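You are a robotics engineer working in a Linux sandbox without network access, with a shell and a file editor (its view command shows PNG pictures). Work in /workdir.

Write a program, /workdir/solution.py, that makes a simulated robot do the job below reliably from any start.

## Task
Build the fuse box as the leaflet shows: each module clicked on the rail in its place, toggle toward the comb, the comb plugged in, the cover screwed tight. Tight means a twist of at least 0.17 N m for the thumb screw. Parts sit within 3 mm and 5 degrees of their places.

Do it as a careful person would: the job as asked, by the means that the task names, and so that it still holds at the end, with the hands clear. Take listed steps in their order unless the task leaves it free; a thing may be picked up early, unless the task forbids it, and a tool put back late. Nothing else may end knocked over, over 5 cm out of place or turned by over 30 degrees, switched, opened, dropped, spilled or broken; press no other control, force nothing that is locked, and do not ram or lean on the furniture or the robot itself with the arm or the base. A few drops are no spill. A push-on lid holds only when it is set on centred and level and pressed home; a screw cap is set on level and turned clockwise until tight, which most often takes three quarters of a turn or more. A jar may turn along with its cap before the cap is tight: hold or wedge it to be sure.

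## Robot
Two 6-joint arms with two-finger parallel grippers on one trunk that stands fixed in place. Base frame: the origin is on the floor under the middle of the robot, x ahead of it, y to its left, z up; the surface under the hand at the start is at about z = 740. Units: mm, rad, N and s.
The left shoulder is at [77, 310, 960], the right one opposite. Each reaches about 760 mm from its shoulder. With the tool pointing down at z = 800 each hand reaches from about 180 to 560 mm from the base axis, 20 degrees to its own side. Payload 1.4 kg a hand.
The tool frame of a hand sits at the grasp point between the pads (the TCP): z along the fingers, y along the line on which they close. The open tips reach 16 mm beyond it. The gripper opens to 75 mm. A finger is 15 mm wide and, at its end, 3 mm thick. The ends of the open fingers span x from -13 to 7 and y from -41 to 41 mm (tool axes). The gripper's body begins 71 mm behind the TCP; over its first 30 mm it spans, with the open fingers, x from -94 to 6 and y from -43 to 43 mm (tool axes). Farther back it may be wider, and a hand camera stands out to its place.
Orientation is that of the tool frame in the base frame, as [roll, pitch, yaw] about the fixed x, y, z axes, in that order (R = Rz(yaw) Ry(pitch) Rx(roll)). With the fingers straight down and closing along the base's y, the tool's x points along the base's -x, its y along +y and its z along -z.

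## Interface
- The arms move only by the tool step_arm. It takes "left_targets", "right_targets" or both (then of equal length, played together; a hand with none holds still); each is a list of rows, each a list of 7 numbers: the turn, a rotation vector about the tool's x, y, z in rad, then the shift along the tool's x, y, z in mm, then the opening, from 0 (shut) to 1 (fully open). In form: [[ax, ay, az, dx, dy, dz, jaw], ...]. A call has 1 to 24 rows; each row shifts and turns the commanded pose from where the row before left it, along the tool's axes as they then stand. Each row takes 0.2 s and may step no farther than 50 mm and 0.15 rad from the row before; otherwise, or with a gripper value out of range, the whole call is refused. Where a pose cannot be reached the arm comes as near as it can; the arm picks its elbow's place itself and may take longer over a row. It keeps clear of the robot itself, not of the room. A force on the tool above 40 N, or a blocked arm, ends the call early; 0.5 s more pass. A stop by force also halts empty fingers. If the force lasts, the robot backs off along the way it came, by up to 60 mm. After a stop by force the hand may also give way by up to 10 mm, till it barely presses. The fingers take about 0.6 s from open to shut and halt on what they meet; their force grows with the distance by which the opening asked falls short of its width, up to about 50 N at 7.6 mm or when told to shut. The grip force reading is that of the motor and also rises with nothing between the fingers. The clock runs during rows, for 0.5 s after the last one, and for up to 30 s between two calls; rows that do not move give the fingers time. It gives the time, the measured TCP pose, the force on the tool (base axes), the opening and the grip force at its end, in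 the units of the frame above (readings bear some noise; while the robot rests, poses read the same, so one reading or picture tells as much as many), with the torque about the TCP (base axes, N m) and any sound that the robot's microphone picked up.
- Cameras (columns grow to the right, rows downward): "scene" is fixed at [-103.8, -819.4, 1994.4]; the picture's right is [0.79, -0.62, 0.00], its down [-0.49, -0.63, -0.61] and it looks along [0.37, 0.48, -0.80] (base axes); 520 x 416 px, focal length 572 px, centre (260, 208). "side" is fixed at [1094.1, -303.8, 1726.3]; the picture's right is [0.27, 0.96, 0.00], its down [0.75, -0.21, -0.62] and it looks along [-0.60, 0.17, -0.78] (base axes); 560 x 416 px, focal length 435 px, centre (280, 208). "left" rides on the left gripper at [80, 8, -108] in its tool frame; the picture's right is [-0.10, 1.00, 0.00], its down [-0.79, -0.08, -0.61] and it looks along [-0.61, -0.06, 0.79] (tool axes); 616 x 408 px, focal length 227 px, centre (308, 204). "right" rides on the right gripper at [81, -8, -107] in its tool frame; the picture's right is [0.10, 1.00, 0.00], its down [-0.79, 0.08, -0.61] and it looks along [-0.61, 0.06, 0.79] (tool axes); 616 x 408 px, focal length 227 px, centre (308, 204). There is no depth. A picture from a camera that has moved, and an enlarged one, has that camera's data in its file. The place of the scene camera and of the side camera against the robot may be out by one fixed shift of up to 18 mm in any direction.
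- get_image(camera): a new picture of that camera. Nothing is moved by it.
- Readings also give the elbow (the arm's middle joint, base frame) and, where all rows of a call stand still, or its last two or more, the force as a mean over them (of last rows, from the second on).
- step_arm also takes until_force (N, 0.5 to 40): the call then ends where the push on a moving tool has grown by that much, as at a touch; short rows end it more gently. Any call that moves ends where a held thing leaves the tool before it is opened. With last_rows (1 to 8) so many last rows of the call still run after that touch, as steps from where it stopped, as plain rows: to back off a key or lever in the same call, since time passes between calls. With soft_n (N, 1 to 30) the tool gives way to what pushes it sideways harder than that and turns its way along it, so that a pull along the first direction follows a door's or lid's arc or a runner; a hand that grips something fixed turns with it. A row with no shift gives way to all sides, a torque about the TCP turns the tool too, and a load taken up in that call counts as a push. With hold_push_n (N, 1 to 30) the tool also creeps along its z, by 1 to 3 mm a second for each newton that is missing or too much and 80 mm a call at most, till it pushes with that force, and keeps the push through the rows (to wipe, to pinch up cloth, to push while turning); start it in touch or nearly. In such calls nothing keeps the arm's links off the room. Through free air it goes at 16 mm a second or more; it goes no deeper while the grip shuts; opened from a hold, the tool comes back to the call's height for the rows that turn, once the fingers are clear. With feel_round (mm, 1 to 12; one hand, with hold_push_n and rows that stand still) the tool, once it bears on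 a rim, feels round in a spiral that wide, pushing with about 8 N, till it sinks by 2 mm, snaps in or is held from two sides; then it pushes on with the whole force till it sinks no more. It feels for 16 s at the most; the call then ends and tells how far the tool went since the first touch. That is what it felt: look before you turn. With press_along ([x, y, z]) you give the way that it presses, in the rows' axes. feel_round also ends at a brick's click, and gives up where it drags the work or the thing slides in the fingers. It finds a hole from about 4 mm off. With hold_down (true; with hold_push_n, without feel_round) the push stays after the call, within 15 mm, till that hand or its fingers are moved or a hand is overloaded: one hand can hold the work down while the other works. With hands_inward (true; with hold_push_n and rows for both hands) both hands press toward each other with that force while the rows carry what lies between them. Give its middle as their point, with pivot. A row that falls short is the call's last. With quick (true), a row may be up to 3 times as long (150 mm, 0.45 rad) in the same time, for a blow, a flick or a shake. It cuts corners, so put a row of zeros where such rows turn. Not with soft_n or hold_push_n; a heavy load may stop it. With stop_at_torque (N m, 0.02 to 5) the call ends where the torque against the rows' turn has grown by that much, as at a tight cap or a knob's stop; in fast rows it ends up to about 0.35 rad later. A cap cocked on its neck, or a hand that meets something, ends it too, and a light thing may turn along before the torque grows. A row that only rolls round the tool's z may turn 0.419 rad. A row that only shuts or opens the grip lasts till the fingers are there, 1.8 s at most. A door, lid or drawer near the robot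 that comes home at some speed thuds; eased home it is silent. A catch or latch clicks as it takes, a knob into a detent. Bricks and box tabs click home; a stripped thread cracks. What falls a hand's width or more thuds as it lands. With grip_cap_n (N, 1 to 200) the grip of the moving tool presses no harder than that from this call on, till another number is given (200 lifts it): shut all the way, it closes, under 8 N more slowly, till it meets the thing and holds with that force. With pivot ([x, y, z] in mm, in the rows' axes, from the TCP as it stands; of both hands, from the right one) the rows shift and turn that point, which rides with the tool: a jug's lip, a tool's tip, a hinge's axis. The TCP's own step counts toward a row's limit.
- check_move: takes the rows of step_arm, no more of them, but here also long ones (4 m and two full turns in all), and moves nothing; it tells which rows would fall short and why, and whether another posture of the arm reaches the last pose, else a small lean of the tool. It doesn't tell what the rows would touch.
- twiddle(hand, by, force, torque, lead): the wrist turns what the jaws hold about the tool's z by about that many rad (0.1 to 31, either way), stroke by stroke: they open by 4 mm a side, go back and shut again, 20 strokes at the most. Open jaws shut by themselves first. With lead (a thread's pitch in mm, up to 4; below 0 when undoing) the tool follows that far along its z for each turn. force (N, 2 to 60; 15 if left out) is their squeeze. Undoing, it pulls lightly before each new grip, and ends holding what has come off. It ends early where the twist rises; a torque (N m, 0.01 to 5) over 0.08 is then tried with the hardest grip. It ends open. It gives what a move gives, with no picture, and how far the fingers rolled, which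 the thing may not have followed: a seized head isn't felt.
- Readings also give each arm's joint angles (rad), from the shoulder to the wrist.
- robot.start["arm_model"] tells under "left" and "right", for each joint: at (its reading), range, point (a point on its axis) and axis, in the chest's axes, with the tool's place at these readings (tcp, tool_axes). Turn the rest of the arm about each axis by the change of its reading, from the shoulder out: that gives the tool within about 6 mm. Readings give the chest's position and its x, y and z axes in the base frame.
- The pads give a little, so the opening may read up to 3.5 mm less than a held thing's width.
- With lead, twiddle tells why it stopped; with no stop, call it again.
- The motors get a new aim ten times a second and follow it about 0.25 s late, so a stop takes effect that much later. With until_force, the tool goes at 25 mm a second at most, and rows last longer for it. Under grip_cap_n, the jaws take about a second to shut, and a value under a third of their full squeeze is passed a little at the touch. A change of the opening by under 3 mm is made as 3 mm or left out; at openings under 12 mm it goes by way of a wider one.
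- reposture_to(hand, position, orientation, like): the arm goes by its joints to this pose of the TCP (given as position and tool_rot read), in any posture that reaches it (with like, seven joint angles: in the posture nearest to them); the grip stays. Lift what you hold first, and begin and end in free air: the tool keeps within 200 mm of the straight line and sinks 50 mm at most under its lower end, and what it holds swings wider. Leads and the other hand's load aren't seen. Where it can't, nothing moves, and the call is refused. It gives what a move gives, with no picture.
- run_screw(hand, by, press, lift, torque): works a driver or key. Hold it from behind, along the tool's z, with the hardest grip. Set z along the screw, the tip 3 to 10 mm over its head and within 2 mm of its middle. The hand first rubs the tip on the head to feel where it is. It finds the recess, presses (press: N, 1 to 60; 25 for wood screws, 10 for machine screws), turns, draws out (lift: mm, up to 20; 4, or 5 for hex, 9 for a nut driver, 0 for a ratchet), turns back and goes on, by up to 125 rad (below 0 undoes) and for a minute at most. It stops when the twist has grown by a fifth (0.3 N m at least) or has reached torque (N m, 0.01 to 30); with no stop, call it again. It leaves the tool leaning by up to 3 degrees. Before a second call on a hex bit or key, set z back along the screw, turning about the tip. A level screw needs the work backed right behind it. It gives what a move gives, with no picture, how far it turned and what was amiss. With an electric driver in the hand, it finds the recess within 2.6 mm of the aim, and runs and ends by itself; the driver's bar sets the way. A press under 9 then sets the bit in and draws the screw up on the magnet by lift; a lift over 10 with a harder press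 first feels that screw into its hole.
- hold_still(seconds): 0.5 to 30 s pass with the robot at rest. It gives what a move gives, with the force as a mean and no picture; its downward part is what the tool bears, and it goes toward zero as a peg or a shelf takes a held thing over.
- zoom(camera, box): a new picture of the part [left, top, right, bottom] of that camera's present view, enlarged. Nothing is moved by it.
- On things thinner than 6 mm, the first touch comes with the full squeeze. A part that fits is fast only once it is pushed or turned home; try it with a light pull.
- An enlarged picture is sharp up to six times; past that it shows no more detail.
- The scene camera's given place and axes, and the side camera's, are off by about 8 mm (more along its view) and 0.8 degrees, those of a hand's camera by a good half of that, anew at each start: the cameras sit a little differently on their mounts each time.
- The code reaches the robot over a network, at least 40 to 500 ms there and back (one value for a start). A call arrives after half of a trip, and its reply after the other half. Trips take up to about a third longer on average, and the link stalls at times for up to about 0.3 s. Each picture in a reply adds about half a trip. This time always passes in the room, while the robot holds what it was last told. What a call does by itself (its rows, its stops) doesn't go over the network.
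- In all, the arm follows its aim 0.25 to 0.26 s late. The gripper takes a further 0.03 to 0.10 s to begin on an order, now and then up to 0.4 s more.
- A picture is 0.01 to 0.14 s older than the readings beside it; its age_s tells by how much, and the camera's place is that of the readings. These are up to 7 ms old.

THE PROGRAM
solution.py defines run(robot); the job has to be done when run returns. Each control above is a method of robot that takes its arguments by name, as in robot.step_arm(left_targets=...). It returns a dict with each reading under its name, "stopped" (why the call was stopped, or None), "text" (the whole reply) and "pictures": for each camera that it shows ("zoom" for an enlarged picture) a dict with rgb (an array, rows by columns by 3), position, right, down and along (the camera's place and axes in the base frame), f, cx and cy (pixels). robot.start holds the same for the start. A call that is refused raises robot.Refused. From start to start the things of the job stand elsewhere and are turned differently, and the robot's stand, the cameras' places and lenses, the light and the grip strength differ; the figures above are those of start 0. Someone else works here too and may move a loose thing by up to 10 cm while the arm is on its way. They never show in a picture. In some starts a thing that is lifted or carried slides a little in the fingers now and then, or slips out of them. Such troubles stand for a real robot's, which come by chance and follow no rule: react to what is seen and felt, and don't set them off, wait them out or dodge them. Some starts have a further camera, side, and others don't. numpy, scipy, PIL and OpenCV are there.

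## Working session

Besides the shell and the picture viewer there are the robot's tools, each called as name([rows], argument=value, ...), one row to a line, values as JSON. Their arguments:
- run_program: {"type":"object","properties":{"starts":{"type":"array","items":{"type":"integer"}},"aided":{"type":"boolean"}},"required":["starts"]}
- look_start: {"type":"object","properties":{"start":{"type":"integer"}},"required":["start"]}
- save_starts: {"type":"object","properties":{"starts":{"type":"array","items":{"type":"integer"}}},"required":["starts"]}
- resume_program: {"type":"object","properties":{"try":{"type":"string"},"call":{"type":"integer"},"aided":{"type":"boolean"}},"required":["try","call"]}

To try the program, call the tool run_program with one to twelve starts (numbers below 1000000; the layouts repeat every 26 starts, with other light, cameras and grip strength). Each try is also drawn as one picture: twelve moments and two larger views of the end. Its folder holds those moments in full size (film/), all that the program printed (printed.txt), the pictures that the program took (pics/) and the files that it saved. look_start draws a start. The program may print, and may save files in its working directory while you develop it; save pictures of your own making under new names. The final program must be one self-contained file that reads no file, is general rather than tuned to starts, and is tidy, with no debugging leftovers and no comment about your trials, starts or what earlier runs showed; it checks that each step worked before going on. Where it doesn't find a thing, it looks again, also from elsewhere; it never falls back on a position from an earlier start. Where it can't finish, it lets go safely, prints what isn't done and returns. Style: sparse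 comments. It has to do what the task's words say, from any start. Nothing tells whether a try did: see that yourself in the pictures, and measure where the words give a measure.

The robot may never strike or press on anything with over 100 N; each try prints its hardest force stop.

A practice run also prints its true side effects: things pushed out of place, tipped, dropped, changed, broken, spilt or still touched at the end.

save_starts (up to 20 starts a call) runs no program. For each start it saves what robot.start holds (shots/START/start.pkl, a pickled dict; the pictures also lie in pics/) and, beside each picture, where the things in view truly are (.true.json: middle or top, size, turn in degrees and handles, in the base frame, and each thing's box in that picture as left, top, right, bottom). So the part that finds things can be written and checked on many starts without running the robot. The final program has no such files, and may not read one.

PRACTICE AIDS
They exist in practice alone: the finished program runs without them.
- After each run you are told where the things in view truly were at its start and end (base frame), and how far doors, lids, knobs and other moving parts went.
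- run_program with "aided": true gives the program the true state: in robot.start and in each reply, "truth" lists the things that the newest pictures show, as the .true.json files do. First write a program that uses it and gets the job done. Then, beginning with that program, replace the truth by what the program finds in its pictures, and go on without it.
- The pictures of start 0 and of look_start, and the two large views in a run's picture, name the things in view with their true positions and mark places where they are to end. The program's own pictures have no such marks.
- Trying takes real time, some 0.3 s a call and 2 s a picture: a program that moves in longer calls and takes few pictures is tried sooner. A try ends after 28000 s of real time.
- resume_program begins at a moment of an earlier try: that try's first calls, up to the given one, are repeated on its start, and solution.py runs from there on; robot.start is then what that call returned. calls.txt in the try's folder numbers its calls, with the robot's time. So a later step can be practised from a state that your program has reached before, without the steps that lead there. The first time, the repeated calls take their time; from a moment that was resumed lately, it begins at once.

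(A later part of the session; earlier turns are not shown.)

run_program(starts=[56,41,58,59,60,61,62,63,64,65,66,67])

```text
start 56: the program ran to its end; ended at 2403 s after 1519 calls; force stops 0; side effects: none; picture: runs/052_start56/film.png
truly, at the start (base frame, mm): fuse box middle [670.0, -120.0, 785.0], turned -90.0 degrees; neutral bar middle [742.0, 405.0, 754.0], turned -76.0 degrees; earth bar middle [615.0, 123.0, 754.0], turned -57.0 degrees; busbar comb middle [462.0, -179.0, 749.0], turned 84.0 degrees; fuse box cover middle [560.0, -567.0, 788.0], turned -176.0 degrees; earth leakage module middle [497.0, 48.0, 758.0], turned -128.0 degrees; rail breaker middle [459.0, 220.0, 792.0], turned -89.0 degrees; rail breaker middle [458.0, 364.0, 792.0], turned -89.0 degrees; rail breaker middle [576.0, 269.0, 792.0], turned -89.0 degrees; rail breaker middle [576.0, 221.0, 792.0], turned -89.0 degrees; rail breaker middle [458.0, 316.0, 792.0], turned -89.0 degrees; rail breaker middle [459.0, 268.0, 792.0], turned -89.0 degrees; thumb screw middle [387.0, -103.0, 755.0], turned 95.0 degrees; thumb screw middle [387.0, -213.0, 755.0], turned 146.0 degrees; cover board middle [548.0, -464.0, 754.0], turned -79.0 degrees; breaker board middle [554.0, 293.0, 749.0], turned -89.0 degrees
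truly, at the end (base frame, mm): fuse box middle [352.0, -19.0, 785.0], turned -94.0 degrees; neutral bar middle [413.0, 24.0, 776.0], turned 86.0 degrees; earth bar middle [407.0, -68.0, 776.0], turned -94.0 degrees; busbar comb middle [304.0, -25.0, 817.0], turned -94.0 degrees; fuse box cover middle [353.0, -19.0, 813.0], turned -94.0 degrees; earth leakage module middle [344.0, 36.0, 803.0], turned -94.0 degrees; rail breaker middle [342.0, 9.0, 803.0], turned -94.0 degrees; rail breaker middle [341.0, -9.0, 803.0], turned -94.0 degrees; rail breaker middle [340.0, -27.0, 803.0], turned -94.0 degrees; rail breaker middle [339.0, -45.0, 803.0], turned -94.0 degrees; rail breaker middle [337.0, -63.0, 803.0], turned -94.0 degrees; rail breaker middle [336.0, -81.0, 803.0], turned -94.0 degrees; thumb screw middle [345.0, -128.0, 833.0], turned 120.0 degrees; thumb screw middle [360.0, 91.0, 833.0], turned 9.0 degrees; cover board middle [548.0, -464.0, 754.0], turned -79.0 degrees; breaker board middle [554.0, 293.0, 749.0], turned -89.0 degrees
seated|13|[414] the green bar does not sit in its place.

start 41: the program ran to its end; ended at 2458 s after 1644 calls; force stops 0; side effects: none; picture: runs/052_start41/film.png
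truly, at the start (base frame, mm): fuse box middle [606.0, -128.0, 785.0], turned -94.0 degrees; neutral bar middle [690.0, 145.0, 754.0], turned -30.0 degrees; earth bar middle [562.0, 438.0, 754.0], turned 153.0 degrees; busbar comb middle [388.0, -174.0, 749.0], turned -22.0 degrees; fuse box cover middle [531.0, -521.0, 788.0], turned -7.0 degrees; earth leakage module middle [555.0, 153.0, 765.0], turned -67.0 degrees; rail breaker middle [432.0, 214.0, 792.0], turned -89.0 degrees; rail breaker middle [428.0, 358.0, 792.0], turned -89.0 degrees; rail breaker middle [548.0, 265.0, 792.0], turned -89.0 degrees; rail breaker middle [549.0, 217.0, 792.0], turned -89.0 degrees; rail breaker middle [429.0, 310.0, 792.0], turned -89.0 degrees; rail breaker middle [431.0, 262.0, 792.0], turned -89.0 degrees; thumb screw middle [516.0, -332.0, 767.0], turned -95.0 degrees; thumb screw middle [432.0, -304.0, 755.0], turned -122.0 degrees; breaker board middle [525.0, 289.0, 749.0], turned -89.0 degrees; cover board middle [505.0, -456.0, 754.0], turned -88.0 degrees
truly, at the end (base frame, mm): fuse box middle [342.0, -47.0, 785.0], turned -88.0 degrees; neutral bar middle [399.0, 1.0, 776.0], turned 92.0 degrees; earth bar middle [402.0, -91.0, 776.0], turned 92.0 degrees; busbar comb middle [293.0, -58.0, 817.0], turned -88.0 degrees; fuse box cover middle [344.0, -101.0, 813.0], turned -88.0 degrees; earth leakage module middle [328.0, 7.0, 803.0], turned -88.0 degrees; rail breaker middle [329.0, -20.0, 803.0], turned -88.0 degrees; rail breaker middle [330.0, -39.0, 803.0], turned -88.0 degrees; rail breaker middle [329.0, -57.0, 804.0], turned -88.0 degrees; rail breaker middle [331.0, -92.0, 803.0], turned -88.0 degrees; rail breaker middle [331.0, -74.0, 803.0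], turned -88.0 degrees; rail breaker middle [332.0, -110.0, 803.0], turned -88.0 degrees; thumb screw middle [516.0, -332.0, 767.0], turned -95.0 degrees; thumb screw middle [432.0, -304.0, 755.0], turned -122.0 degrees; cover board middle [505.0, -456.0, 754.0], turned -88.0 degrees
seated|10|[1366] the cover could not be lined up with its place.|[1499] the box was not seen.|[1534] the box was not found.|[1569] the box was not found.|[1604] the box was not found.|[1639] the box was not found.

start 58: the program ran to its end; ended at 2792 s after 1569 calls; force stops 0; side effects: none; picture: runs/052_start58/film.png
truly, at the start (base frame, mm): fuse box middle [670.0, -120.0, 785.0], turned -90.0 degrees; neutral bar middle [695.0, 324.0, 766.0], turned -43.0 degrees; earth bar middle [661.0, 444.0, 754.0], turned -68.0 degrees; busbar comb middle [476.0, -47.0, 749.0], turned -62.0 degrees; fuse box cover middle [508.0, -552.0, 788.0], turned -86.0 degrees; earth leakage module middle [608.0, 111.0, 758.0], turned 1.0 degrees; rail breaker middle [459.0, 224.0, 792.0], turned -88.0 degrees; rail breaker middle [454.0, 368.0, 792.0], turned -88.0 degrees; rail breaker middle [574.0, 276.0, 792.0], turned -88.0 degrees; rail breaker middle [576.0, 228.0, 792.0], turned -88.0 degrees; rail breaker middle [456.0, 320.0, 792.0], turned -88.0 degrees; rail breaker middle [457.0, 272.0, 792.0], turned -88.0 degrees; thumb screw middle [352.0, -198.0, 755.0], turned -93.0 degrees; thumb screw middle [361.0, -124.0, 755.0], turned -145.0 degrees; breaker board middle [551.0, 299.0, 749.0], turned -88.0 degrees
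truly, at the end (base frame, mm): fuse box middle [332.0, 18.0, 785.0], turned -92.0 degrees; neutral bar middle [392.0, 61.0, 776.0], turned 88.0 degrees; earth bar middle [388.0, -30.0, 776.0], turned 88.0 degrees; busbar comb middle [284.0, 10.0, 817.0], turned -92.0 degrees; fuse box cover middle [332.0, 19.0, 813.0], turned -92.0 degrees; earth leakage module middle [322.0, 72.0, 803.0], turned -93.0 degrees; rail breaker middle [321.0, 45.0, 803.0], turned -92.0 degrees; rail breaker middle [320.0, 9.0, 803.0], turned -92.0 degrees; rail breaker middle [321.0, 27.0, 803.0], turned -92.0 degrees; rail breaker middle [319.0, -27.0, 803.0], turned -92.0 degrees; rail breaker middle [319.0, -9.0, 803.0], turned -92.0 degrees; rail breaker middle [318.0, -45.0, 803.0], turned -92.0 degrees; thumb screw middle [336.0, 128.0, 833.0], turned -167.0 degrees; thumb screw middle [328.0, -92.0, 833.0], turned 170.0 degrees; cover board middle [546.0, -460.0, 754.0], turned -99.0 degrees
seated|13|[1349] the thumb screw does not sit in its place.

start 59: the program ran to its end; ended at 2309 s after 1351 calls; force stops 0; side effects: none; picture: runs/052_start59/film.png
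truly, at the start (base frame, mm): fuse box middle [608.0, -66.0, 785.0], turned -92.0 degrees; neutral bar middle [668.0, 377.0, 763.0], turned 167.0 degrees; earth bar middle [650.0, 126.0, 754.0], turned -158.0 degrees; busbar comb middle [621.0, -329.0, 766.0], turned -6.0 degrees; fuse box cover middle [507.0, -445.0, 788.0], turned 172.0 degrees; earth leakage module middle [666.0, 483.0, 764.0], turned 88.0 degrees; rail breaker middle [420.0, 270.0, 792.0], turned -89.0 degrees; rail breaker middle [417.0, 414.0, 792.0], turned -89.0 degrees; rail breaker middle [536.0, 321.0, 792.0], turned -89.0 degrees; rail breaker middle [537.0, 273.0, 792.0], turned -89.0 degrees; rail breaker middle [418.0, 366.0, 792.0], turned -89.0 degrees; rail breaker middle [419.0, 318.0, 792.0], turned -89.0 degrees; thumb screw middle [410.0, -116.0, 755.0], turned 163.0 degrees; thumb screw middle [532.0, -276.0, 767.0], turned 175.0 degrees; breaker board middle [513.0, 344.0, 749.0], turned -89.0 degrees; cover board middle [543.0, -416.0, 754.0], turned -96.0 degrees
truly, at the end (base frame, mm): fuse box middle [333.0, -38.0, 785.0], turned -91.0 degrees; neutral bar middle [393.0, 7.0, 776.0], turned -92.0 degrees; earth bar middle [390.0, -86.0, 776.0], turned 89.0 degrees; busbar comb middle [285.0, -45.0, 817.0], turned -91.0 degrees; fuse box cover middle [333.0, -39.0, 813.0], turned -92.0 degrees; earth leakage module middle [323.0, 16.0, 803.0], turned -91.0 degrees; rail breaker middle [322.0, -11.0, 803.0], turned -92.0 degrees; rail breaker middle [321.0, -47.0, 803.0], turned -92.0 degrees; rail breaker middle [322.0, -29.0, 803.0], turned -92.0 degrees; rail breaker middle [321.0, -65.0, 803.0], turned -91.0 degrees; rail breaker middle [320.0, -83.0, 803.0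], turned -91.0 degrees; rail breaker middle [320.0, -101.0, 803.0], turned -91.0 degrees; thumb screw middle [336.0, 72.0, 833.0], turned 179.0 degrees; thumb screw middle [331.0, -148.0, 833.0], turned 29.0 degrees; breaker board middle [513.0, 344.0, 749.0], turned -89.0 degrees; cover board middle [543.0, -416.0, 754.0], turned -96.0 degrees
seated|13

start 60: the program ran to its end; ended at 2874 s after 1589 calls; force stops 0; side effects: none; picture: runs/052_start60/film.png
truly, at the start (base frame, mm): fuse box middle [670.0, -20.0, 785.0], turned -90.0 degrees; neutral bar middle [426.0, 189.0, 754.0], turned -177.0 degrees; earth bar middle [487.0, 533.0, 754.0], turned 130.0 degrees; busbar comb middle [411.0, -102.0, 749.0], turned -26.0 degrees; fuse box cover middle [584.0, -405.0, 788.0], turned -7.0 degrees; earth leakage module middle [587.0, 196.0, 758.0], turned -132.0 degrees; rail breaker middle [455.0, 324.0, 792.0], turned -90.0 degrees; rail breaker middle [456.0, 468.0, 792.0], turned -90.0 degrees; rail breaker middle [572.0, 371.0, 792.0], turned -90.0 degrees; rail breaker middle [572.0, 323.0, 792.0], turned -90.0 degrees; rail breaker middle [455.0, 420.0, 792.0], turned -90.0 degrees; rail breaker middle [455.0, 372.0, 792.0], turned -90.0 degrees; thumb screw middle [488.0, 27.0, 755.0], turned 144.0 degrees; thumb screw middle [715.0, -300.0, 767.0], turned 91.0 degrees; breaker board middle [550.0, 396.0, 749.0], turned -90.0 degrees
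truly, at the end (base frame, mm): fuse box middle [346.0, -1.0, 785.0], turned -91.0 degrees; neutral bar middle [405.0, 44.0, 776.0], turned 89.0 degrees; earth bar middle [403.0, -48.0, 776.0], turned -91.0 degrees; busbar comb middle [297.0, -8.0, 817.0], turned -91.0 degrees; fuse box cover middle [346.0, -1.0, 813.0], turned -91.0 degrees; earth leakage module middle [335.0, 54.0, 803.0], turned -91.0 degrees; rail breaker middle [334.0, 26.0, 803.0], turned -91.0 degrees; rail breaker middle [334.0, 8.0, 803.0], turned -91.0 degrees; rail breaker middle [334.0, -10.0, 803.0], turned -91.0 degrees; rail breaker middle [333.0, -28.0, 803.0], turned -91.0 degrees; rail breaker middle [333.0, -46.0, 803.0], turned -91.0 degrees; rail breaker middle [333.0, -64.0, 803.0], turned -91.0 degrees; thumb screw middle [344.0, -111.0, 833.0], turned -64.0 degrees; thumb screw middle [347.0, 109.0, 833.0], turned 48.0 degrees; breaker board middle [550.0, 396.0, 749.0], turned -90.0 degrees
seated|13|[465]STOP left stopped in row 5 (left hand): the held thing left the tool; |[466] the blue breaker slipped in the fingers.|[625]STOP left stopped in row 5 (left hand): the held thing left the tool; |[626] the yellow breaker slipped in the fingers.|[1224] the fingers missed the thumb screw.

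start 61: the program ran to its end; ended at 2254 s after 1466 calls; force stops 0; side effects: none; picture: runs/052_start61/film.png
truly, at the start (base frame, mm): fuse box middle [608.0, -125.0, 785.0], turned -88.0 degrees; neutral bar middle [708.0, 225.0, 754.0], turned -96.0 degrees; earth bar middle [688.0, 392.0, 746.0], turned 138.0 degrees; busbar comb middle [354.0, -176.0, 749.0], turned -155.0 degrees; fuse box cover middle [584.0, -554.0, 788.0], turned -44.0 degrees; earth leakage module middle [636.0, 85.0, 758.0], turned -103.0 degrees; rail breaker middle [430.0, 200.0, 792.0], turned -87.0 degrees; rail breaker middle [421.0, 344.0, 792.0], turned -87.0 degrees; rail breaker middle [544.0, 255.0, 792.0], turned -87.0 degrees; rail breaker middle [547.0, 207.0, 792.0], turned -87.0 degrees; rail breaker middle [424.0, 296.0, 792.0], turned -87.0 degrees; rail breaker middle [427.0, 248.0, 792.0], turned -87.0 degrees; thumb screw middle [440.0, -134.0, 755.0], turned -119.0 degrees; thumb screw middle [703.0, -388.0, 767.0], turned -144.0 degrees; breaker board middle [520.0, 278.0, 749.0], turned -87.0 degrees; cover board middle [540.0, -466.0, 754.0], turned -102.0 degrees
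truly, at the end (base frame, mm): fuse box middle [334.0, -17.0, 785.0], turned -90.0 degrees; neutral bar middle [392.0, 29.0, 776.0], turned 90.0 degrees; earth bar middle [392.0, -63.0, 776.0], turned -90.0 degrees; busbar comb middle [286.0, -25.0, 817.0], turned -91.0 degrees; fuse box cover middle [333.0, -17.0, 813.0], turned -90.0 degrees; earth leakage module middle [322.0, 38.0, 803.0], turned -90.0 degrees; rail breaker middle [322.0, 10.0, 803.0], turned -90.0 degrees; rail breaker middle [322.0, -8.0, 803.0], turned -90.0 degrees; rail breaker middle [322.0, -26.0, 803.0], turned -91.0 degrees; rail breaker middle [322.0, -62.0, 803.0], turned -90.0 degrees; rail breaker middle [322.0, -44.0, 803.0], turned -90.0 degrees; rail breaker middle [322.0, -80.0, 803.0], turned -90.0 degrees; thumb screw middle [334.0, 93.0, 833.0], turned -13.0 degrees; thumb screw middle [334.0, -127.0, 833.0], turned -115.0 degrees; cover board middle [540.0, -466.0, 754.0], turned -102.0 degrees
seated|13

start 62: the program ran to its end; ended at 2218 s after 1346 calls; force stops 0; side effects: none; picture: runs/052_start62/film.png
truly, at the start (base frame, mm): fuse box middle [601.0, -43.0, 785.0], turned -90.0 degrees; neutral bar middle [342.0, 276.0, 754.0], turned -88.0 degrees; earth bar middle [714.0, 351.0, 754.0], turned 119.0 degrees; busbar comb middle [593.0, -231.0, 749.0], turned 176.0 degrees; fuse box cover middle [560.0, -427.0, 788.0], turned 164.0 degrees; earth leakage module middle [572.0, 179.0, 758.0], turned 2.0 degrees; rail breaker middle [432.0, 261.0, 792.0], turned -90.0 degrees; rail breaker middle [432.0, 405.0, 792.0], turned -90.0 degrees; rail breaker middle [549.0, 308.0, 792.0], turned -90.0 degrees; rail breaker middle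 [549.0, 260.0, 792.0], turned -90.0 degrees; rail breaker middle [432.0, 357.0, 792.0], turned -90.0 degrees; rail breaker middle [432.0, 309.0, 792.0], turned -90.0 degrees; thumb screw middle [483.0, -278.0, 767.0], turned 31.0 degrees; thumb screw middle [346.0, -163.0, 755.0], turned -90.0 degrees; breaker board middle [527.0, 332.0, 749.0], turned -90.0 degrees; cover board middle [545.0, -387.0, 754.0], turned -99.0 degrees
truly, at the end (base frame, mm): fuse box middle [352.0, 43.0, 785.0], turned -91.0 degrees; neutral bar middle [410.0, 88.0, 776.0], turned 89.0 degrees; earth bar middle [409.0, -4.0, 776.0], turned -91.0 degrees; busbar comb middle [303.0, 34.0, 817.0], turned -91.0 degrees; fuse box cover middle [351.0, 43.0, 813.0], turned -91.0 degrees; earth leakage module middle [341.0, 97.0, 803.0], turned -91.0 degrees; rail breaker middle [340.0, 70.0, 803.0], turned -91.0 degrees; rail breaker middle [340.0, 52.0, 803.0], turned -91.0 degrees; rail breaker middle [340.0, 34.0, 803.0], turned -91.0 degrees; rail breaker middle [339.0, -2.0, 803.0], turned -91.0 degrees; rail breaker middle [339.0, 16.0, 803.0], turned -91.0 degrees; rail breaker middle [339.0, -20.0, 803.0], turned -91.0 degrees; thumb screw middle [350.0, -67.0, 833.0], turned 99.0 degrees; thumb screw middle [353.0, 153.0, 833.0], turned -98.0 degrees; cover board middle [545.0, -387.0, 754.0], turned -99.0 degrees; breaker board middle [527.0, 332.0, 749.0], turned -90.0 degrees
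seated|13|[226]STOP left stopped in row 6 (left hand): the held thing left the tool; |[227] the green bar slipped in the fingers.

start 63: the program ran to its end; ended at 2265 s after 1317 calls; force stops 0; side effects: none; picture: runs/052_start63/film.png
truly, at the start (base frame, mm): fuse box middle [620.0, -20.0, 785.0], turned -90.0 degrees; neutral bar middle [494.0, 548.0, 754.0], turned 80.0 degrees; earth bar middle [356.0, 508.0, 754.0], turned -88.0 degrees; busbar comb middle [422.0, 36.0, 749.0], turned -137.0 degrees; fuse box cover middle [474.0, -488.0, 785.0], turned -162.0 degrees; earth leakage module middle [377.0, 239.0, 758.0], turned -5.0 degrees; rail breaker middle [431.0, 316.0, 792.0], turned -90.0 degrees; rail breaker middle [431.0, 460.0, 792.0], turned -90.0 degrees; rail breaker middle [548.0, 364.0, 792.0], turned -90.0 degrees; rail breaker middle [548.0, 316.0, 792.0], turned -90.0 degrees; rail breaker middle [431.0, 412.0, 792.0], turned -90.0 degrees; rail breaker middle [431.0, 364.0, 792.0], turned -90.0 degrees; thumb screw middle [348.0, -138.0, 755.0], turned 14.0 degrees; thumb screw middle [477.0, -266.0, 767.0], turned 26.0 degrees; breaker board middle [526.0, 388.0, 749.0], turned -90.0 degrees; cover board middle [522.0, -368.0, 754.0], turned -78.0 degrees
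truly, at the end (base frame, mm): fuse box middle [351.0, 11.0, 785.0], turned -91.0 degrees; neutral bar middle [410.0, 56.0, 776.0], turned -91.0 degrees; earth bar middle [408.0, -36.0, 776.0], turned 89.0 degrees; busbar comb middle [303.0, 3.0, 817.0], turned -91.0 degrees; fuse box cover middle [351.0, 11.0, 813.0], turned -91.0 degrees; earth leakage module middle [340.0, 65.0, 803.0], turned -91.0 degrees; rail breaker middle [340.0, 38.0, 803.0], turned -91.0 degrees; rail breaker middle [339.0, 20.0, 803.0], turned -91.0 degrees; rail breaker middle [339.0, 2.0, 803.0], turned -91.0 degrees; rail breaker middle [339.0, -16.0, 803.0], turned -91.0 degrees; rail breaker middle [338.0, -34.0, 803.0], turned -91.0 degrees; rail breaker middle [338.0, -52.0, 803.0], turned -91.0 degrees; thumb screw middle [349.0, -99.0, 833.0], turned -162.0 degrees; thumb screw middle [353.0, 121.0, 833.0], turned 40.0 degrees; cover board middle [522.0, -368.0, 754.0], turned -78.0 degrees; breaker board middle [526.0, 388.0, 749.0], turned -90.0 degrees
seated|13|[101]STOP right stopped in row 1 (right hand): the held thing left the tool

start 64: the program ran to its end; ended at 1785 s after 974 calls; force stops 0; side effects: none; picture: runs/052_start64/film.png
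truly, at the start (base frame, mm): fuse box middle [597.0, -52.0, 785.0], turned -92.0 degrees; neutral bar middle [613.0, 473.0, 754.0], turned -126.0 degrees; earth bar middle [382.0, 200.0, 746.0], turned -159.0 degrees; busbar comb middle [582.0, -293.0, 766.0], turned 12.0 degrees; fuse box cover middle [539.0, -489.0, 788.0], turned 88.0 degrees; earth leakage module middle [489.0, 499.0, 758.0], turned 59.0 degrees; rail breaker middle [425.0, 258.0, 792.0], turned -90.0 degrees; rail breaker middle [425.0, 402.0, 792.0], turned -90.0 degrees; rail breaker middle [542.0, 306.0, 792.0], turned -90.0 degrees; rail breaker middle [542.0, 258.0, 792.0], turned -90.0 degrees; rail breaker middle [425.0, 354.0, 792.0], turned -90.0 degrees; rail breaker middle [425.0, 306.0, 792.0], turned -90.0 degrees; thumb screw middle [617.0, -242.0, 767.0], turned 60.0 degrees; thumb screw middle [445.0, -119.0, 755.0], turned -101.0 degrees; breaker board middle [520.0, 330.0, 749.0], turned -90.0 degrees; cover board middle [534.0, -400.0, 754.0], turned -78.0 degrees
truly, at the end (base frame, mm): fuse box middle [354.0, 0.0, 785.0], turned -90.0 degrees; neutral bar middle [412.0, 46.0, 776.0], turned 91.0 degrees; earth bar middle [412.0, -46.0, 776.0], turned -90.0 degrees; busbar comb middle [555.0, -81.0, 748.0], turned 80.0 degrees; fuse box cover middle [539.0, -489.0, 788.0], turned 88.0 degrees; earth leakage module middle [342.0, 55.0, 803.0], turned -90.0 degrees; rail breaker middle [342.0, 27.0, 803.0], turned -90.0 degrees; rail breaker middle [342.0, -9.0, 803.0], turned -90.0 degrees; rail breaker middle [342.0, 9.0, 803.0], turned -90.0 degrees; rail breaker middle [342.0, -27.0, 803.0], turned -90.0 degrees; rail breaker middle [342.0, -45.0, 803.0], turned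 -90.0 degrees; rail breaker middle [342.0, -63.0, 803.0], turned -90.0 degrees; thumb screw middle [617.0, -242.0, 767.0], turned 60.0 degrees; thumb screw middle [353.0, -243.0, 749.0], turned -126.0 degrees; cover board middle [534.0, -400.0, 754.0], turned -78.0 degrees; breaker board middle [520.0, 330.0, 749.0], turned -90.0 degrees
seated|9|[832] the comb was not seen in the other hand.|[861] the fingers missed the comb.|[882] the comb was not seen in the other hand.|[909] the fingers missed the comb.|[938] the fingers missed the comb.|[956] the comb was not seen in the other hand.

start 65: the program ran to its end; ended at 2167 s after 1398 calls; force stops 0; side effects: none; picture: runs/052_start65/film.png
truly, at the start (base frame, mm): fuse box middle [595.0, -119.0, 785.0], turned -95.0 degrees; neutral bar middle [464.0, 429.0, 754.0], turned -134.0 degrees; earth bar middle [532.0, 151.0, 754.0], turned 26.0 degrees; busbar comb middle [358.0, -260.0, 749.0], turned -46.0 degrees; fuse box cover middle [618.0, -564.0, 785.0], turned 93.0 degrees; earth leakage module middle [689.0, 367.0, 766.0], turned 0.0 degrees; rail breaker middle [425.0, 208.0, 792.0], turned -90.0 degrees; rail breaker middle [425.0, 352.0, 792.0], turned -90.0 degrees; rail breaker middle [542.0, 256.0, 792.0], turned -90.0 degrees; rail breaker middle [542.0, 208.0, 792.0], turned -90.0 degrees; rail breaker middle [425.0, 304.0, 792.0], turned -90.0 degrees; rail breaker middle [425.0, 256.0, 792.0], turned -90.0 degrees; thumb screw middle [746.0, -350.0, 755.0], turned -153.0 degrees; thumb screw middle [425.0, -507.0, 767.0], turned -111.0 degrees; breaker board middle [520.0, 280.0, 749.0], turned -90.0 degrees; cover board middle [533.0, -471.0, 754.0], turned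 -82.0 degrees
truly, at the end (base frame, mm): fuse box middle [346.0, -1.0, 785.0], turned -89.0 degrees; neutral bar middle [403.0, 46.0, 776.0], turned 91.0 degrees; busbar comb middle [297.0, -9.0, 817.0], turned -89.0 degrees; fuse box cover middle [345.0, -1.0, 813.0], turned -89.0 degrees; earth leakage module middle [333.0, 54.0, 803.0], turned -90.0 degrees; rail breaker middle [333.0, 26.0, 803.0], turned -90.0 degrees; rail breaker middle [334.0, 8.0, 803.0], turned -89.0 degrees; rail breaker middle [334.0, -10.0, 803.0], turned -89.0 degrees; rail breaker middle [334.0, -46.0, 803.0], turned -89.0 degrees; rail breaker middle [334.0, -28.0, 803.0], turned -89.0 degrees; rail breaker middle [334.0, -64.0, 803.0], turned -89.0 degrees; thumb screw middle [347.0, -111.0, 833.0], turned -58.0 degrees; thumb screw middle [344.0, 109.0, 833.0], turned 161.0 degrees; cover board middle [533.0, -471.0, 754.0], turned -82.0 degrees
seated|13|[947] the fingers missed the thumb screw.|[1177] the fingers missed the thumb screw.

start 66: the program ran to its end; ended at 2158 s after 1343 calls; force stops 0; side effects: none; picture: runs/052_start66/film.png
truly, at the start (base frame, mm): fuse box middle [610.0, -67.0, 785.0], turned -90.0 degrees; neutral bar middle [648.0, 263.0, 762.0], turned -148.0 degrees; earth bar middle [578.0, 196.0, 754.0], turned 165.0 degrees; busbar comb middle [443.0, -106.0, 749.0], turned -87.0 degrees; fuse box cover middle [486.0, -517.0, 786.0], turned 8.0 degrees; earth leakage module middle [294.0, 221.0, 758.0], turned -12.0 degrees; rail breaker middle [392.0, 275.0, 792.0], turned -100.0 degrees; rail breaker middle [418.0, 416.0, 792.0], turned -100.0 degrees; rail breaker middle [516.0, 301.0, 792.0], turned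 -100.0 degrees; rail breaker middle [507.0, 254.0, 792.0], turned -100.0 degrees; rail breaker middle [409.0, 369.0, 792.0], turned -100.0 degrees; rail breaker middle [401.0, 322.0, 792.0], turned -100.0 degrees; thumb screw middle [356.0, -226.0, 755.0], turned 13.0 degrees; thumb screw middle [363.0, -158.0, 755.0], turned -141.0 degrees; breaker board middle [499.0, 328.0, 749.0], turned -100.0 degrees; cover board middle [540.0, -421.0, 754.0], turned -99.0 degrees
truly, at the end (base frame, mm): fuse box middle [345.0, -6.0, 785.0], turned -93.0 degrees; neutral bar middle [406.0, 36.0, 776.0], turned 87.0 degrees; earth bar middle [401.0, -56.0, 776.0], turned 87.0 degrees; busbar comb middle [297.0, -14.0, 817.0], turned -93.0 degrees; fuse box cover middle [345.0, -7.0, 813.0], turned -93.0 degrees; earth leakage module middle [336.0, 48.0, 803.0], turned -93.0 degrees; rail breaker middle [335.0, 21.0, 803.0], turned -93.0 degrees; rail breaker middle [333.0, -15.0, 803.0], turned -93.0 degrees; rail breaker middle [334.0, 3.0, 803.0], turned -93.0 degrees; rail breaker middle [332.0, -33.0, 803.0], turned -93.0 degrees; rail breaker middle [331.0, -51.0, 803.0], turned -93.0 degrees; rail breaker middle [330.0, -69.0, 803.0], turned -93.0 degrees; thumb screw middle [351.0, 103.0, 833.0], turned -6.0 degrees; thumb screw middle [339.0, -116.0, 833.0], turned -139.0 degrees; breaker board middle [499.0, 328.0, 749.0], turned -100.0 degrees; cover board middle [540.0, -421.0, 754.0], turned -99.0 degrees
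seated|13

start 67: the program ran to its end; ended at 2036 s after 1315 calls; force stops 0; side effects: none; picture: runs/052_start67/film.png
truly, at the start (base frame, mm): fuse box middle [606.0, -128.0, 785.0], turned -94.0 degrees; neutral bar middle [690.0, 145.0, 754.0], turned -30.0 degrees; earth bar middle [562.0, 438.0, 754.0], turned 153.0 degrees; busbar comb middle [388.0, -174.0, 749.0], turned -22.0 degrees; fuse box cover middle [531.0, -521.0, 788.0], turned -7.0 degrees; earth leakage module middle [555.0, 153.0, 765.0], turned -67.0 degrees; rail breaker middle [432.0, 214.0, 792.0], turned -89.0 degrees; rail breaker middle [428.0, 358.0, 792.0], turned -89.0 degrees; rail breaker middle [548.0, 265.0, 792.0], turned -89.0 degrees; rail breaker middle [549.0, 217.0, 792.0], turned -89.0 degrees; rail breaker middle [429.0, 310.0, 792.0], turned -89.0 degrees; rail breaker middle [431.0, 262.0, 792.0], turned -89.0 degrees; thumb screw middle [516.0, -332.0, 767.0], turned -95.0 degrees; thumb screw middle [432.0, -304.0, 755.0], turned -122.0 degrees; breaker board middle [525.0, 289.0, 749.0], turned -89.0 degrees; cover board middle [505.0, -456.0, 754.0], turned -88.0 degrees
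truly, at the end (base frame, mm): fuse box middle [339.0, -44.0, 785.0], turned -89.0 degrees; neutral bar middle [396.0, 3.0, 776.0], turned 91.0 degrees; earth bar middle [398.0, -89.0, 776.0], turned 91.0 degrees; busbar comb middle [291.0, -54.0, 817.0], turned -89.0 degrees; fuse box cover middle [339.0, -44.0, 813.0], turned -88.0 degrees; earth leakage module middle [326.0, 9.0, 803.0], turned -89.0 degrees; rail breaker middle [326.0, -17.0, 803.0], turned -89.0 degrees; rail breaker middle [327.0, -35.0, 803.0], turned -89.0 degrees; rail breaker middle [327.0, -53.0, 803.0], turned -89.0 degrees; rail breaker middle [328.0, -89.0, 803.0], turned -89.0 degrees; rail breaker middle [327.0, -71.0, 803.0], turned -89.0 degrees; rail breaker middle [328.0, -107.0, 803.0], turned -89.0 degrees; thumb screw middle [341.0, -154.0, 833.0], turned -38.0 degrees; thumb screw middle [336.0, 66.0, 833.0], turned -146.0 degrees; cover board middle [505.0, -456.0, 754.0], turned -88.0 degrees
seated|13
```

```bash
cd /workdir; ls w w/src; wc -l w/src/*; grep -n "" runs/052_start41/log.txt | sed -n '1,3p'; awk '/\[12[0-9][0-9]\]/{f=1} f' runs/052_start41/log.txt | cut -c1-220 | head -150
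```

```text
w:
__pycache__
a.png
b.png
build.py
c.png
camlist.py
exp
final.py
final_v1.py
k0.py
m.png
o.png
o2.png
s.png
show.py
show2.py
show3.py
show4.py
showp.py
src
src_bak1
src_bak2
src_bak3
src_bak4
src_bak5
src_bak6
src_bak7
src_bak8
stub.py
stub_build.py
util.py
v.png

w/src:
__pycache__
a_geom.py
b_shape.py
c_models.py
d_fit.py
e_arm.py
f_scene.py
g_plan.py
h_job.py
i_build.py
      0 w/src/__pycache__
    197 w/src/a_geom.py
    157 w/src/b_shape.py
     94 w/src/c_models.py
    358 w/src/d_fit.py
    248 w/src/e_arm.py
    601 w/src/f_scene.py
    405 w/src/g_plan.py
    490 w/src/h_job.py
    461 w/src/i_build.py
   3011 total
1:[70] detect box 0.53
2:[85] box not seen 0.46
3:[85] box right 0.47 off [ 19.4   7.5  11.4   6.4 -39.5  86.3]
[1202] held cover 0.59 0.62 [0. 0. 0. 0. 0. 0.]
[1202] under cover 0.35 306 66.0 [-0.  -0.1  0.   0.1 -0.1 -0. ] [-1.9 -0.7 -1.7 -0.1 -0.  -0.1]
[1202] aligned 56 [ 1.3 -0.6  1.3  0.3 -0.6 -0.1]
[1205] held cover 0.58 0.62 [0. 0. 0. 0. 0. 0.]
[1205] under cover 0.35 314 62.2 [ 0.   0.2  0.   0.  -0.  -0. ] [-1.7 -1.1 -1.8  0.3 -0.  -0.2]
[1205] aligned 56 [-2.  -1.  -0.5 -0.2  0.1  0.1]
[1214] held cover 0.57 0.6 [0. 0. 0. 0. 0. 0.]
[1214] under cover 0.36 284 187.2 [-0.2 -0.  -0.1 -0.1 -0.2  0. ] [-2.4 -1.1 -1.7  0.  -0.1 -0.1]
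[1214] aligned 18 [ 1.1  0.3  0.2  0.1 -0.2 -0.1]
[1220] held cover 0.54 0.59 [ 2.4 -0.1  0.8  0.4 -0.1  0. ]
[1220] under cover 0.33 289 180.0 [-0.3 -0.1  0.1  0.  -0.3 -0. ] [-2.8 -1.2 -1.7  0.1  0.2 -0.1]
[1220] aligned 7.0 [-0.   3.4  3.1 -0.1  0.4  0.2]
[1226] held cover 0.57 0.61 [0. 0. 0. 0. 0. 0.]
[1226] under cover 0.35 285 198.0 [ 0.   1.1  0.1  0.  -0.  -0.1] [-3.5 -0.8 -2.5 -1.   0.   0.2]
[1226] aligned 7.0 [ 0.3  4.4  3.3  1.2  0.8 -0. ]
[1232] held cover 0.56 0.6 [0. 0. 0. 0. 0. 0.]
[1232] under cover 0.35 283 182.2 [ 0.  -0.8  0.2  0.   0.1 -0. ] [-3.4 -1.3 -2.1 -0.   0.1 -0.1]
[1232] aligned 7.0 [-0.4  3.7  3.   0.1  0.7  0.6]
[1238] held cover 0.55 0.59 [0. 0. 0. 0. 0. 0.]
[1238] under cover 0.4 262 189.6 [ 0.   1.8 -0.   0.   0.  -0. ] [-3.5 -1.  -3.1 -1.3 -0.   0.2]
[1238] aligned 7.0 [-1.4  4.5  3.3  1.3  1.4 -0.3]
[1239]   dip [0. 0. 0.] [-2.2  7.2 12.2  2.   1.7 -0.3] [-7.1 -3.8  2.6]
[1240]   feed 9.74 [-0.   6.7 13.9  1.1 -0.2  0.3] [ 6.3  0.9 -2.8]
[1241]   feed 7.24 [-0.2  5.6 12.2  1.5 -0.1  0.5] [0.2 1.6 3.5]
[1242]   feed 4.74 [-0.2  5.6 11.7  1.4  0.1  0.2] [ 0.7 -1.5  6.3]
[1243]   press 3 [-5.1  3.3  6.1] [ 0.  -1.   8.4]
[1244]   press 6 [-5.2  3.1  1. ] [-0.  -0.9  8.8]
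[1247] held cover 0.28 0.54 [24.9 -0.5 -0.3  0.2  3.8 -0.3]
[1247] under cover 0.38 238 236.4 [-0.1 -0.4 -0.   0.  -0.2 -0. ] [-4.3 -1.4 -4.6 -1.   0.2  0.1]
[1247]   stuck [-0.6 30.2 12.3  5.7  0.4 -0.1]
[1254] held cover 0.46 0.55 [-0.9  0.6 -0.1  0.   0.1  0.3]
[1254] under cover 0.38 299 199.0 [-0.3 -0.5 -0.1 -0.1 -0.3  0.1] [-4.6 -2.3 -3.4 -0.1 -0.1  0. ]
[1254] aligned 7.0 [0.2 3.9 3.8 0.1 0.7 0.4]
[1260] held cover 0.54 0.58 [0.6 0.  0.1 0.3 0.1 0.1]
[1260] under cover 0.4 291 223.4 [-0.1 -0.2  0.1  0.  -0.3 -0. ] [-7.2 -1.5 -3.6  0.   0.2  0.4]
[1260] aligned 7.0 [0.1 3.7 3.3 0.3 1.  0.7]
[1266] held cover 0.56 0.6 [0. 0. 0. 0. 0. 0.]
[1266] under cover 0.38 294 220.0 [-0.1 -0.1  0.1  0.  -0.   0. ] [-6.6 -1.8 -3.2  0.4  0.2  0.4]
[1266] aligned 7.0 [-0.1  3.4  3.   0.3  1.1  0.8]
[1272] held cover 0.55 0.59 [0. 0. 0. 0. 0. 0.]
[1272] under cover 0.37 295 202.0 [-0.  0.  0.  0.  0.  0.] [-6.5 -1.8 -3.   0.3  0.3  0.3]
[1272] aligned 7.0 [-0.2  3.5  3.   0.3  1.1  0.9]
[1273]   dip [0. 0. 0.] [-3.   9.2 12.1  1.8  2.   1. ] [-7.  -2.6  1.2]
[1274]   feed 9.6 [-1.2  4.9 13.2  1.   0.2  0.2] [ 7.4  1.9 -1.6]
[1275]   feed 7.1 [-1.7  4.9 11.5  1.5  0.5 -0.1] [-0.9 -0.1  4.6]
[1276]   feed 4.6 [-1.3  5.5 11.3  1.6  0.5 -0.1] [-1.  -4.9  6.3]
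[1277]   press 3 [-5.1  3.7  5.5] [ 1.5 -3.5  8.5]
[1278]   press 6 [-6.1  3.5 -0.8] [ 1.3 -1.9  8.5]
[1281] held cover 0.23 0.57 [ 8.  -0.4 -6.9  0.4  4.9  0.1]
[1281] under cover 0.4 286 243.0 [-0.3  0.  -0.2 -0.1 -0.3  0. ] [-5.  -1.1 -3.9 -0.6 -0.2  0.2]
[1281]   stuck [-1.2 11.6 11.3  7.   0.6  0.1]
[1288] held cover 0.53 0.57 [ 0.4  0.2 -0.   0.3  0.1  0.1]
[1288] under cover 0.36 358 244.4 [-0.4 -0.  -0.2 -0.1 -0.3  0.1] [-3.5 -1.7 -4.5 -2.5 -0.4  0.5]
[1288] aligned 7.0 [-4.7  5.9  4.   2.6  1.2 -0.3]
[1294] held cover 0.56 0.59 [0. 0. 0. 0. 0. 0.]
[1294] under cover 0.38 316 217.4 [-0.1 -0.1  0.1 -0.  -0.   0.1] [-3.2 -2.2 -3.6 -0.5 -0.1  0.1]
[1294] aligned 7.0 [-3.4  3.8  3.5 -0.7  0.1  0.1]
[1300] held cover 0.53 0.56 [0. 0. 0. 0. 0. 0.]
[1300] under cover 0.37 362 229.0 [ 0.   0.9  0.   0.  -0.  -0. ] [-6.4 -1.4 -3.7 -1.8  0.1  0. ]
[1300] aligned 7.0 [-0.9  5.2  3.7  2.1  0.7 -0.5]
[1306] held cover 0.53 0.57 [0. 0. 0. 0. 0. 0.]
[1306] under cover 0.36 363 219.0 [ 0.1 -0.2  0.1  0.  -0.  -0.1] [-3.8 -1.6 -4.3 -2.3 -0.3  0.4]
[1306] aligned 7.0 [-0.7  5.9  4.5  2.1  0.2 -0.1]
[1306] TROUBLE Trying again: the cover could not be lined up with its place.
[1306] == STATE trouble t 1897.6 cpu 303.27 wall 2532.64
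[1321] box left 0.4 off [ 1.   0.5 -0.4 -0.  -5.3  3.4]
[1321] chain cover ['right 6.2 fit']
[1327] held cover 0.17 0.59 [-2.   0.4  6.2  0.1 -1.7  0.1]
[1329] held cover 0.6 0.64 [0. 0. 0. 0. 0. 0.]
[1329] under cover 0.4 358 63.4 [ 0.1  0.2  0.2  0.1 -0.1 -0. ] [-2.  -0.7 -2.8 -1.1 -0.1  0.6]
[1335] held cover 0.55 0.59 [0. 0. 0. 0. 0. 0.]
[1335] under cover 0.4 340 98.2 [-0.  -0.5  0.2  0.1 -0.1 -0. ] [-3.3 -1.1 -2.1  0.   0.5  0. ]
[1335] aligned 56 [ 2.1  0.2  0.9 -0.2 -0.5 -0.1]
[1339] held cover 0.55 0.58 [0. 0. 0. 0. 0. 0.]
[1339] under cover 0.41 333 94.2 [-0.  -0.1 -0.1  0.  -0.1 -0.1] [-2.7 -1.4 -2.1  0.2  0.4 -0.1]
[1339] aligned 56 [ 1.   0.5  0.5  0.5 -0.2 -0.3]
[1348] held cover 0.51 0.55 [ 4.2 -0.1  0.8  0.2 -0.3 -0.1]
[1348] under cover 0.37 345 220.2 [-0.3 -0.1  0.  -0.  -0.3  0.1] [-3.3 -1.5 -2.6 -0.3 -0.4  0.2]
[1348] aligned 18 [-1.2  6.1  1.7 -0.   0.7  0.2]
[1354] held cover 0.48 0.57 [1.1 0.3 0.3 0.2 0.  0.3]
[1354] under cover 0.37 315 210.2 [-0.3 -0.2 -0.1 -0.1 -0.3  0.1] [-3.5 -3.4 -3.3  0.3 -0.2 -0. ]
[1354] aligned 18 [-0.1  6.5  3.2  0.3  0.7  0.2]
[1360] held cover 0.52 0.56 [0.1 0.2 0.1 0.2 0.  0.2]
[1360] under cover 0.37 310 213.8 [-0.3 -0.3 -0.  -0.1 -0.3  0. ] [-3.8 -3.8 -3.4  0.4 -0.3  0. ]
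[1360] aligned 18 [0.4 6.1 3.  0.4 0.8 0.4]
[1366] held cover 0.54 0.58 [0. 0. 0. 0. 0. 0.]
[1366] under cover 0.37 310 221.2 [ 0.1 -0.3 -0.   0.  -0.  -0. ] [-3.4 -3.7 -3.2  0.2 -0.2  0. ]
[1366] aligned 18 [ 1.4  6.4  3.3  1.4 -0.3  0.3]
[1366] TROUBLE Trying again: the cover could not be lined up with its place.
[1366] == STATE trouble t 2002.8 cpu 322.57 wall 2712.57
[1379] box left 0.42 off [ 0.5 -0.1 -0.5  1.7 -2.4  4. ]
[1379] chain cover ['right 6.2 fit']
[1385] held cover 0.45 0.58 [ 2.2 -0.8 -1.9  0.7  1.7 -0.1]
[1387] held cover 0.58 0.62 [0. 0. 0. 0. 0. 0.]
[1387] under cover 0.47 373 61.2 [ 0.1  0.3  0.2  0.1 -0.1 -0. ] [-1.7 -1.6 -2.1  0.2 -0.3  0. ]
[1396] held cover 0.52 0.55 [0. 0. 0. 0. 0. 0.]
[1396] under cover 0.43 345 96.2 [-0.  -1.1 -0.   0.  -0.1  0. ] [-1.5 -2.6 -2.3 -0.2  0.2 -0.1]
[1396] aligned 56 [ 0.4  0.4  1.6  0.3 -0.4  0.2]
[1405] held cover 0.53 0.57 [0. 0. 0. 0. 0. 0.]
[1405] under cover 0.33 399 220.6 [-0.2 -0.  -0.3 -0.1 -0.3  0. ] [-4.2 -2.8 -2.1  0.3 -0.4  0. ]
[1405] aligned 18 [ 2.5  1.9  0.9 -0.2  0.3  0. ]
[1411] held cover 0.51 0.54 [0. 0. 0. 0. 0. 0.]
[1411] under cover 0.34 404 210.2 [-0.  -0.2 -0.2 -0.1 -0.1  0. ] [-4.4 -2.8 -2.5  0.2 -0.4  0.2]
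[1411] aligned 18 [2.5 1.6 1.8 0.  0.3 0. ]
[1417] held cover 0.51 0.54 [0. 0. 0. 0. 0. 0.]
[1417] under cover 0.41 333 219.4 [ 0.1 -0.1 -0.1  0.  -0.1 -0.1] [-4.3 -2.6 -2.2  0.  -0.4  0.2]
[1417] aligned 18 [0.8 2.  0.3 0.4 0.5 0.3]
[1423] held cover 0.51 0.54 [0. 0. 0. 0. 0. 0.]
[1423] under cover 0.4 337 240.4 [ 0.   0.2 -0.1 -0.  -0.   0. ] [-4.4 -2.7 -2.4  0.  -0.4  0.2]
[1423] aligned 18 [0.9 2.2 0.5 0.3 0.5 0.3]
[1429] held cover 0.52 0.57 [ 1.5 -0.2 -0.   0.3  0.1  0. ]
[1429] under cover 0.34 384 233.2 [-0.3 -0.2 -0.1 -0.  -0.3  0.1] [-6.7 -2.9 -3.3  0.2  0.4  0.4]
[1429] aligned 7.0 [-0.2  3.6  3.   0.3  1.2  0.4]
[1435] held cover 0.54 0.57 [0. 0. 0. 0. 0. 0.]
[1435] under cover 0.33 371 213.6 [-0.1  0.2  0.2  0.1  0.   0. ] [-5.9 -2.9 -2.5  0.2  0.5  0.3]
[1435] aligned 7.0 [0.1 3.7 3.  0.3 0.9 0.7]
[1441] held cover 0.54 0.57 [0. 0. 0. 0. 0. 0.]
[1441] under cover 0.33 373 213.2 [ 0.   0.   0.1  0.   0.  -0. ] [-6.  -3.  -2.5  0.2  0.6  0.2]
[1441] aligned 7.0 [0.2 3.9 3.2 0.4 0.8 0.7]
[1447] held cover 0.55 0.58 [0. 0. 0. 0. 0. 0.]
[1447] under cover 0.31 372 229.2 [-0.  0.  0.  0.  0.  0.] [-6.1 -3.  -2.8  0.1  0.6  0.2]
[1447] aligned 7.0 [0.3 3.5 2.9 0.  0.8 0.8]
[1448]   dip [0. 0. 0.] [ 0.2  6.4 12.2  0.7  0.8  0.8] [-5.4 -1.5  2.6]
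[1449]   feed 9.71 [ 2.4  4.5 12.4  1.   0.  -0.6] [ 8.3  7.3 -3.3]
[1450]   feed 7.21 [ 2.8  4.7 11.5  1.1 -0.3 -0.2] [0.5 0.9 5.1]
[1451]   feed 4.71 [ 2.2  6.2 10.8  1.5 -0.3  0.3] [0.8 0.5 5.5]
[1452]   press 3 [-2.5  2.6  4.1] [0.6 1.  6.7]
[1453]   press 6 [-4.6  2.2 -0.2] [1.2 0.9 8.8]
[1456] held cover 0.23 0.56 [ 2.5 -1.1 -6.4  1.7  3.5  0.4]
[1456] under cover 0.34 327 238.0 [ 0.3 -1.6  0.8  0.3 -0.5 -0.2] [-5.5 -2.4 -3.   1.   0.3  0.4]
[1456]   stuck [ 1.1  4.2 11.   4.1  1.5 -0.6]
[1463] held cover 0.41 0.57 [ 1.  -0.5  0.7 -0.1  0.3 -0.5]
[1463] under cover 0.34 339 224.2 [ 0.  -0.4  0.1  0.1 -0.1 -0. ] [-3.3 -2.6 -4.3 -2.4 -0.2  0.4]
[1463] aligned 7.0 [-4.5  7.4  4.   4.1  1.1  0.5]
[1469] held cover 0.51 0.55 [0. 0. 0. 0. 0. 0.]
[1469] under cover 0.41 312 219.2 [-0.4 -0.1  0.3  0.1  0.   0.2] [-2.6 -3.2 -3.2 -0.2 -0.1  0.2]
[1469] aligned 7.0 [-4.6  4.1  3.3 -0.2  0.2 -0.1]
[1475] held cover 0.55 0.59 [0. 0. 0. 0. 0. 0.]
[1475] under cover 0.39 286 239.2 [ 0.2  0.   0.2  0.2 -0.1 -0. ] [-3.2 -3.2 -3.8 -0.4 -0.2  0.2]
[1475] aligned 7.0 [-2.3  4.5  3.   1.5  0.6 -0.1]
[1481] held cover 0.54 0.58 [0. 0. 0. 0. 0. 0.]
[1481] under cover 0.39 291 236.4 [ 0.1  0.4  0.1  0.1 -0.  -0. ] [-3.  -2.9 -3.  -0.2 -0.1  0.2]
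[1481] aligned 7.0 [-1.4  4.4  3.5  0.7  0.1  0. ]
[1482]   dip [0. 0. 0.] [-2.1  7.6 12.3  1.5  0.3  0. ] [-4.8 -3.5  4.8]
[1483]   feed 9.79 [ 0.1  2.5 13.5  0.5  0.2  0.1] [-6.2 -2.1 -2.2]
[1484]   feed 7.29 [-0.3  3.1 10.6  0.8  0.1 -0. ] [ 1.  -0.8  6.1]
[1485]   feed 4.79 [-0.7  3.6  9.3  1.   0.2 -0. ] [ 0.5 -1.1  7.5]
[1486]   feed 2.29 [-0.7  3.6  6.2  1.   0.1 -0.1] [ 0.  -1.3  6.6]
[1487]   feed -0.21 [-1.1  4.   3.9  1.1  0.2 -0. ] [ 0.6 -1.4  7.1]
[1488]   feed -2.71 [-1.2  4.   1.4  1.2  0.3 -0.1] [-0.2 -1.   6.7]wc: w/src/__pycache__: Is a directory
```

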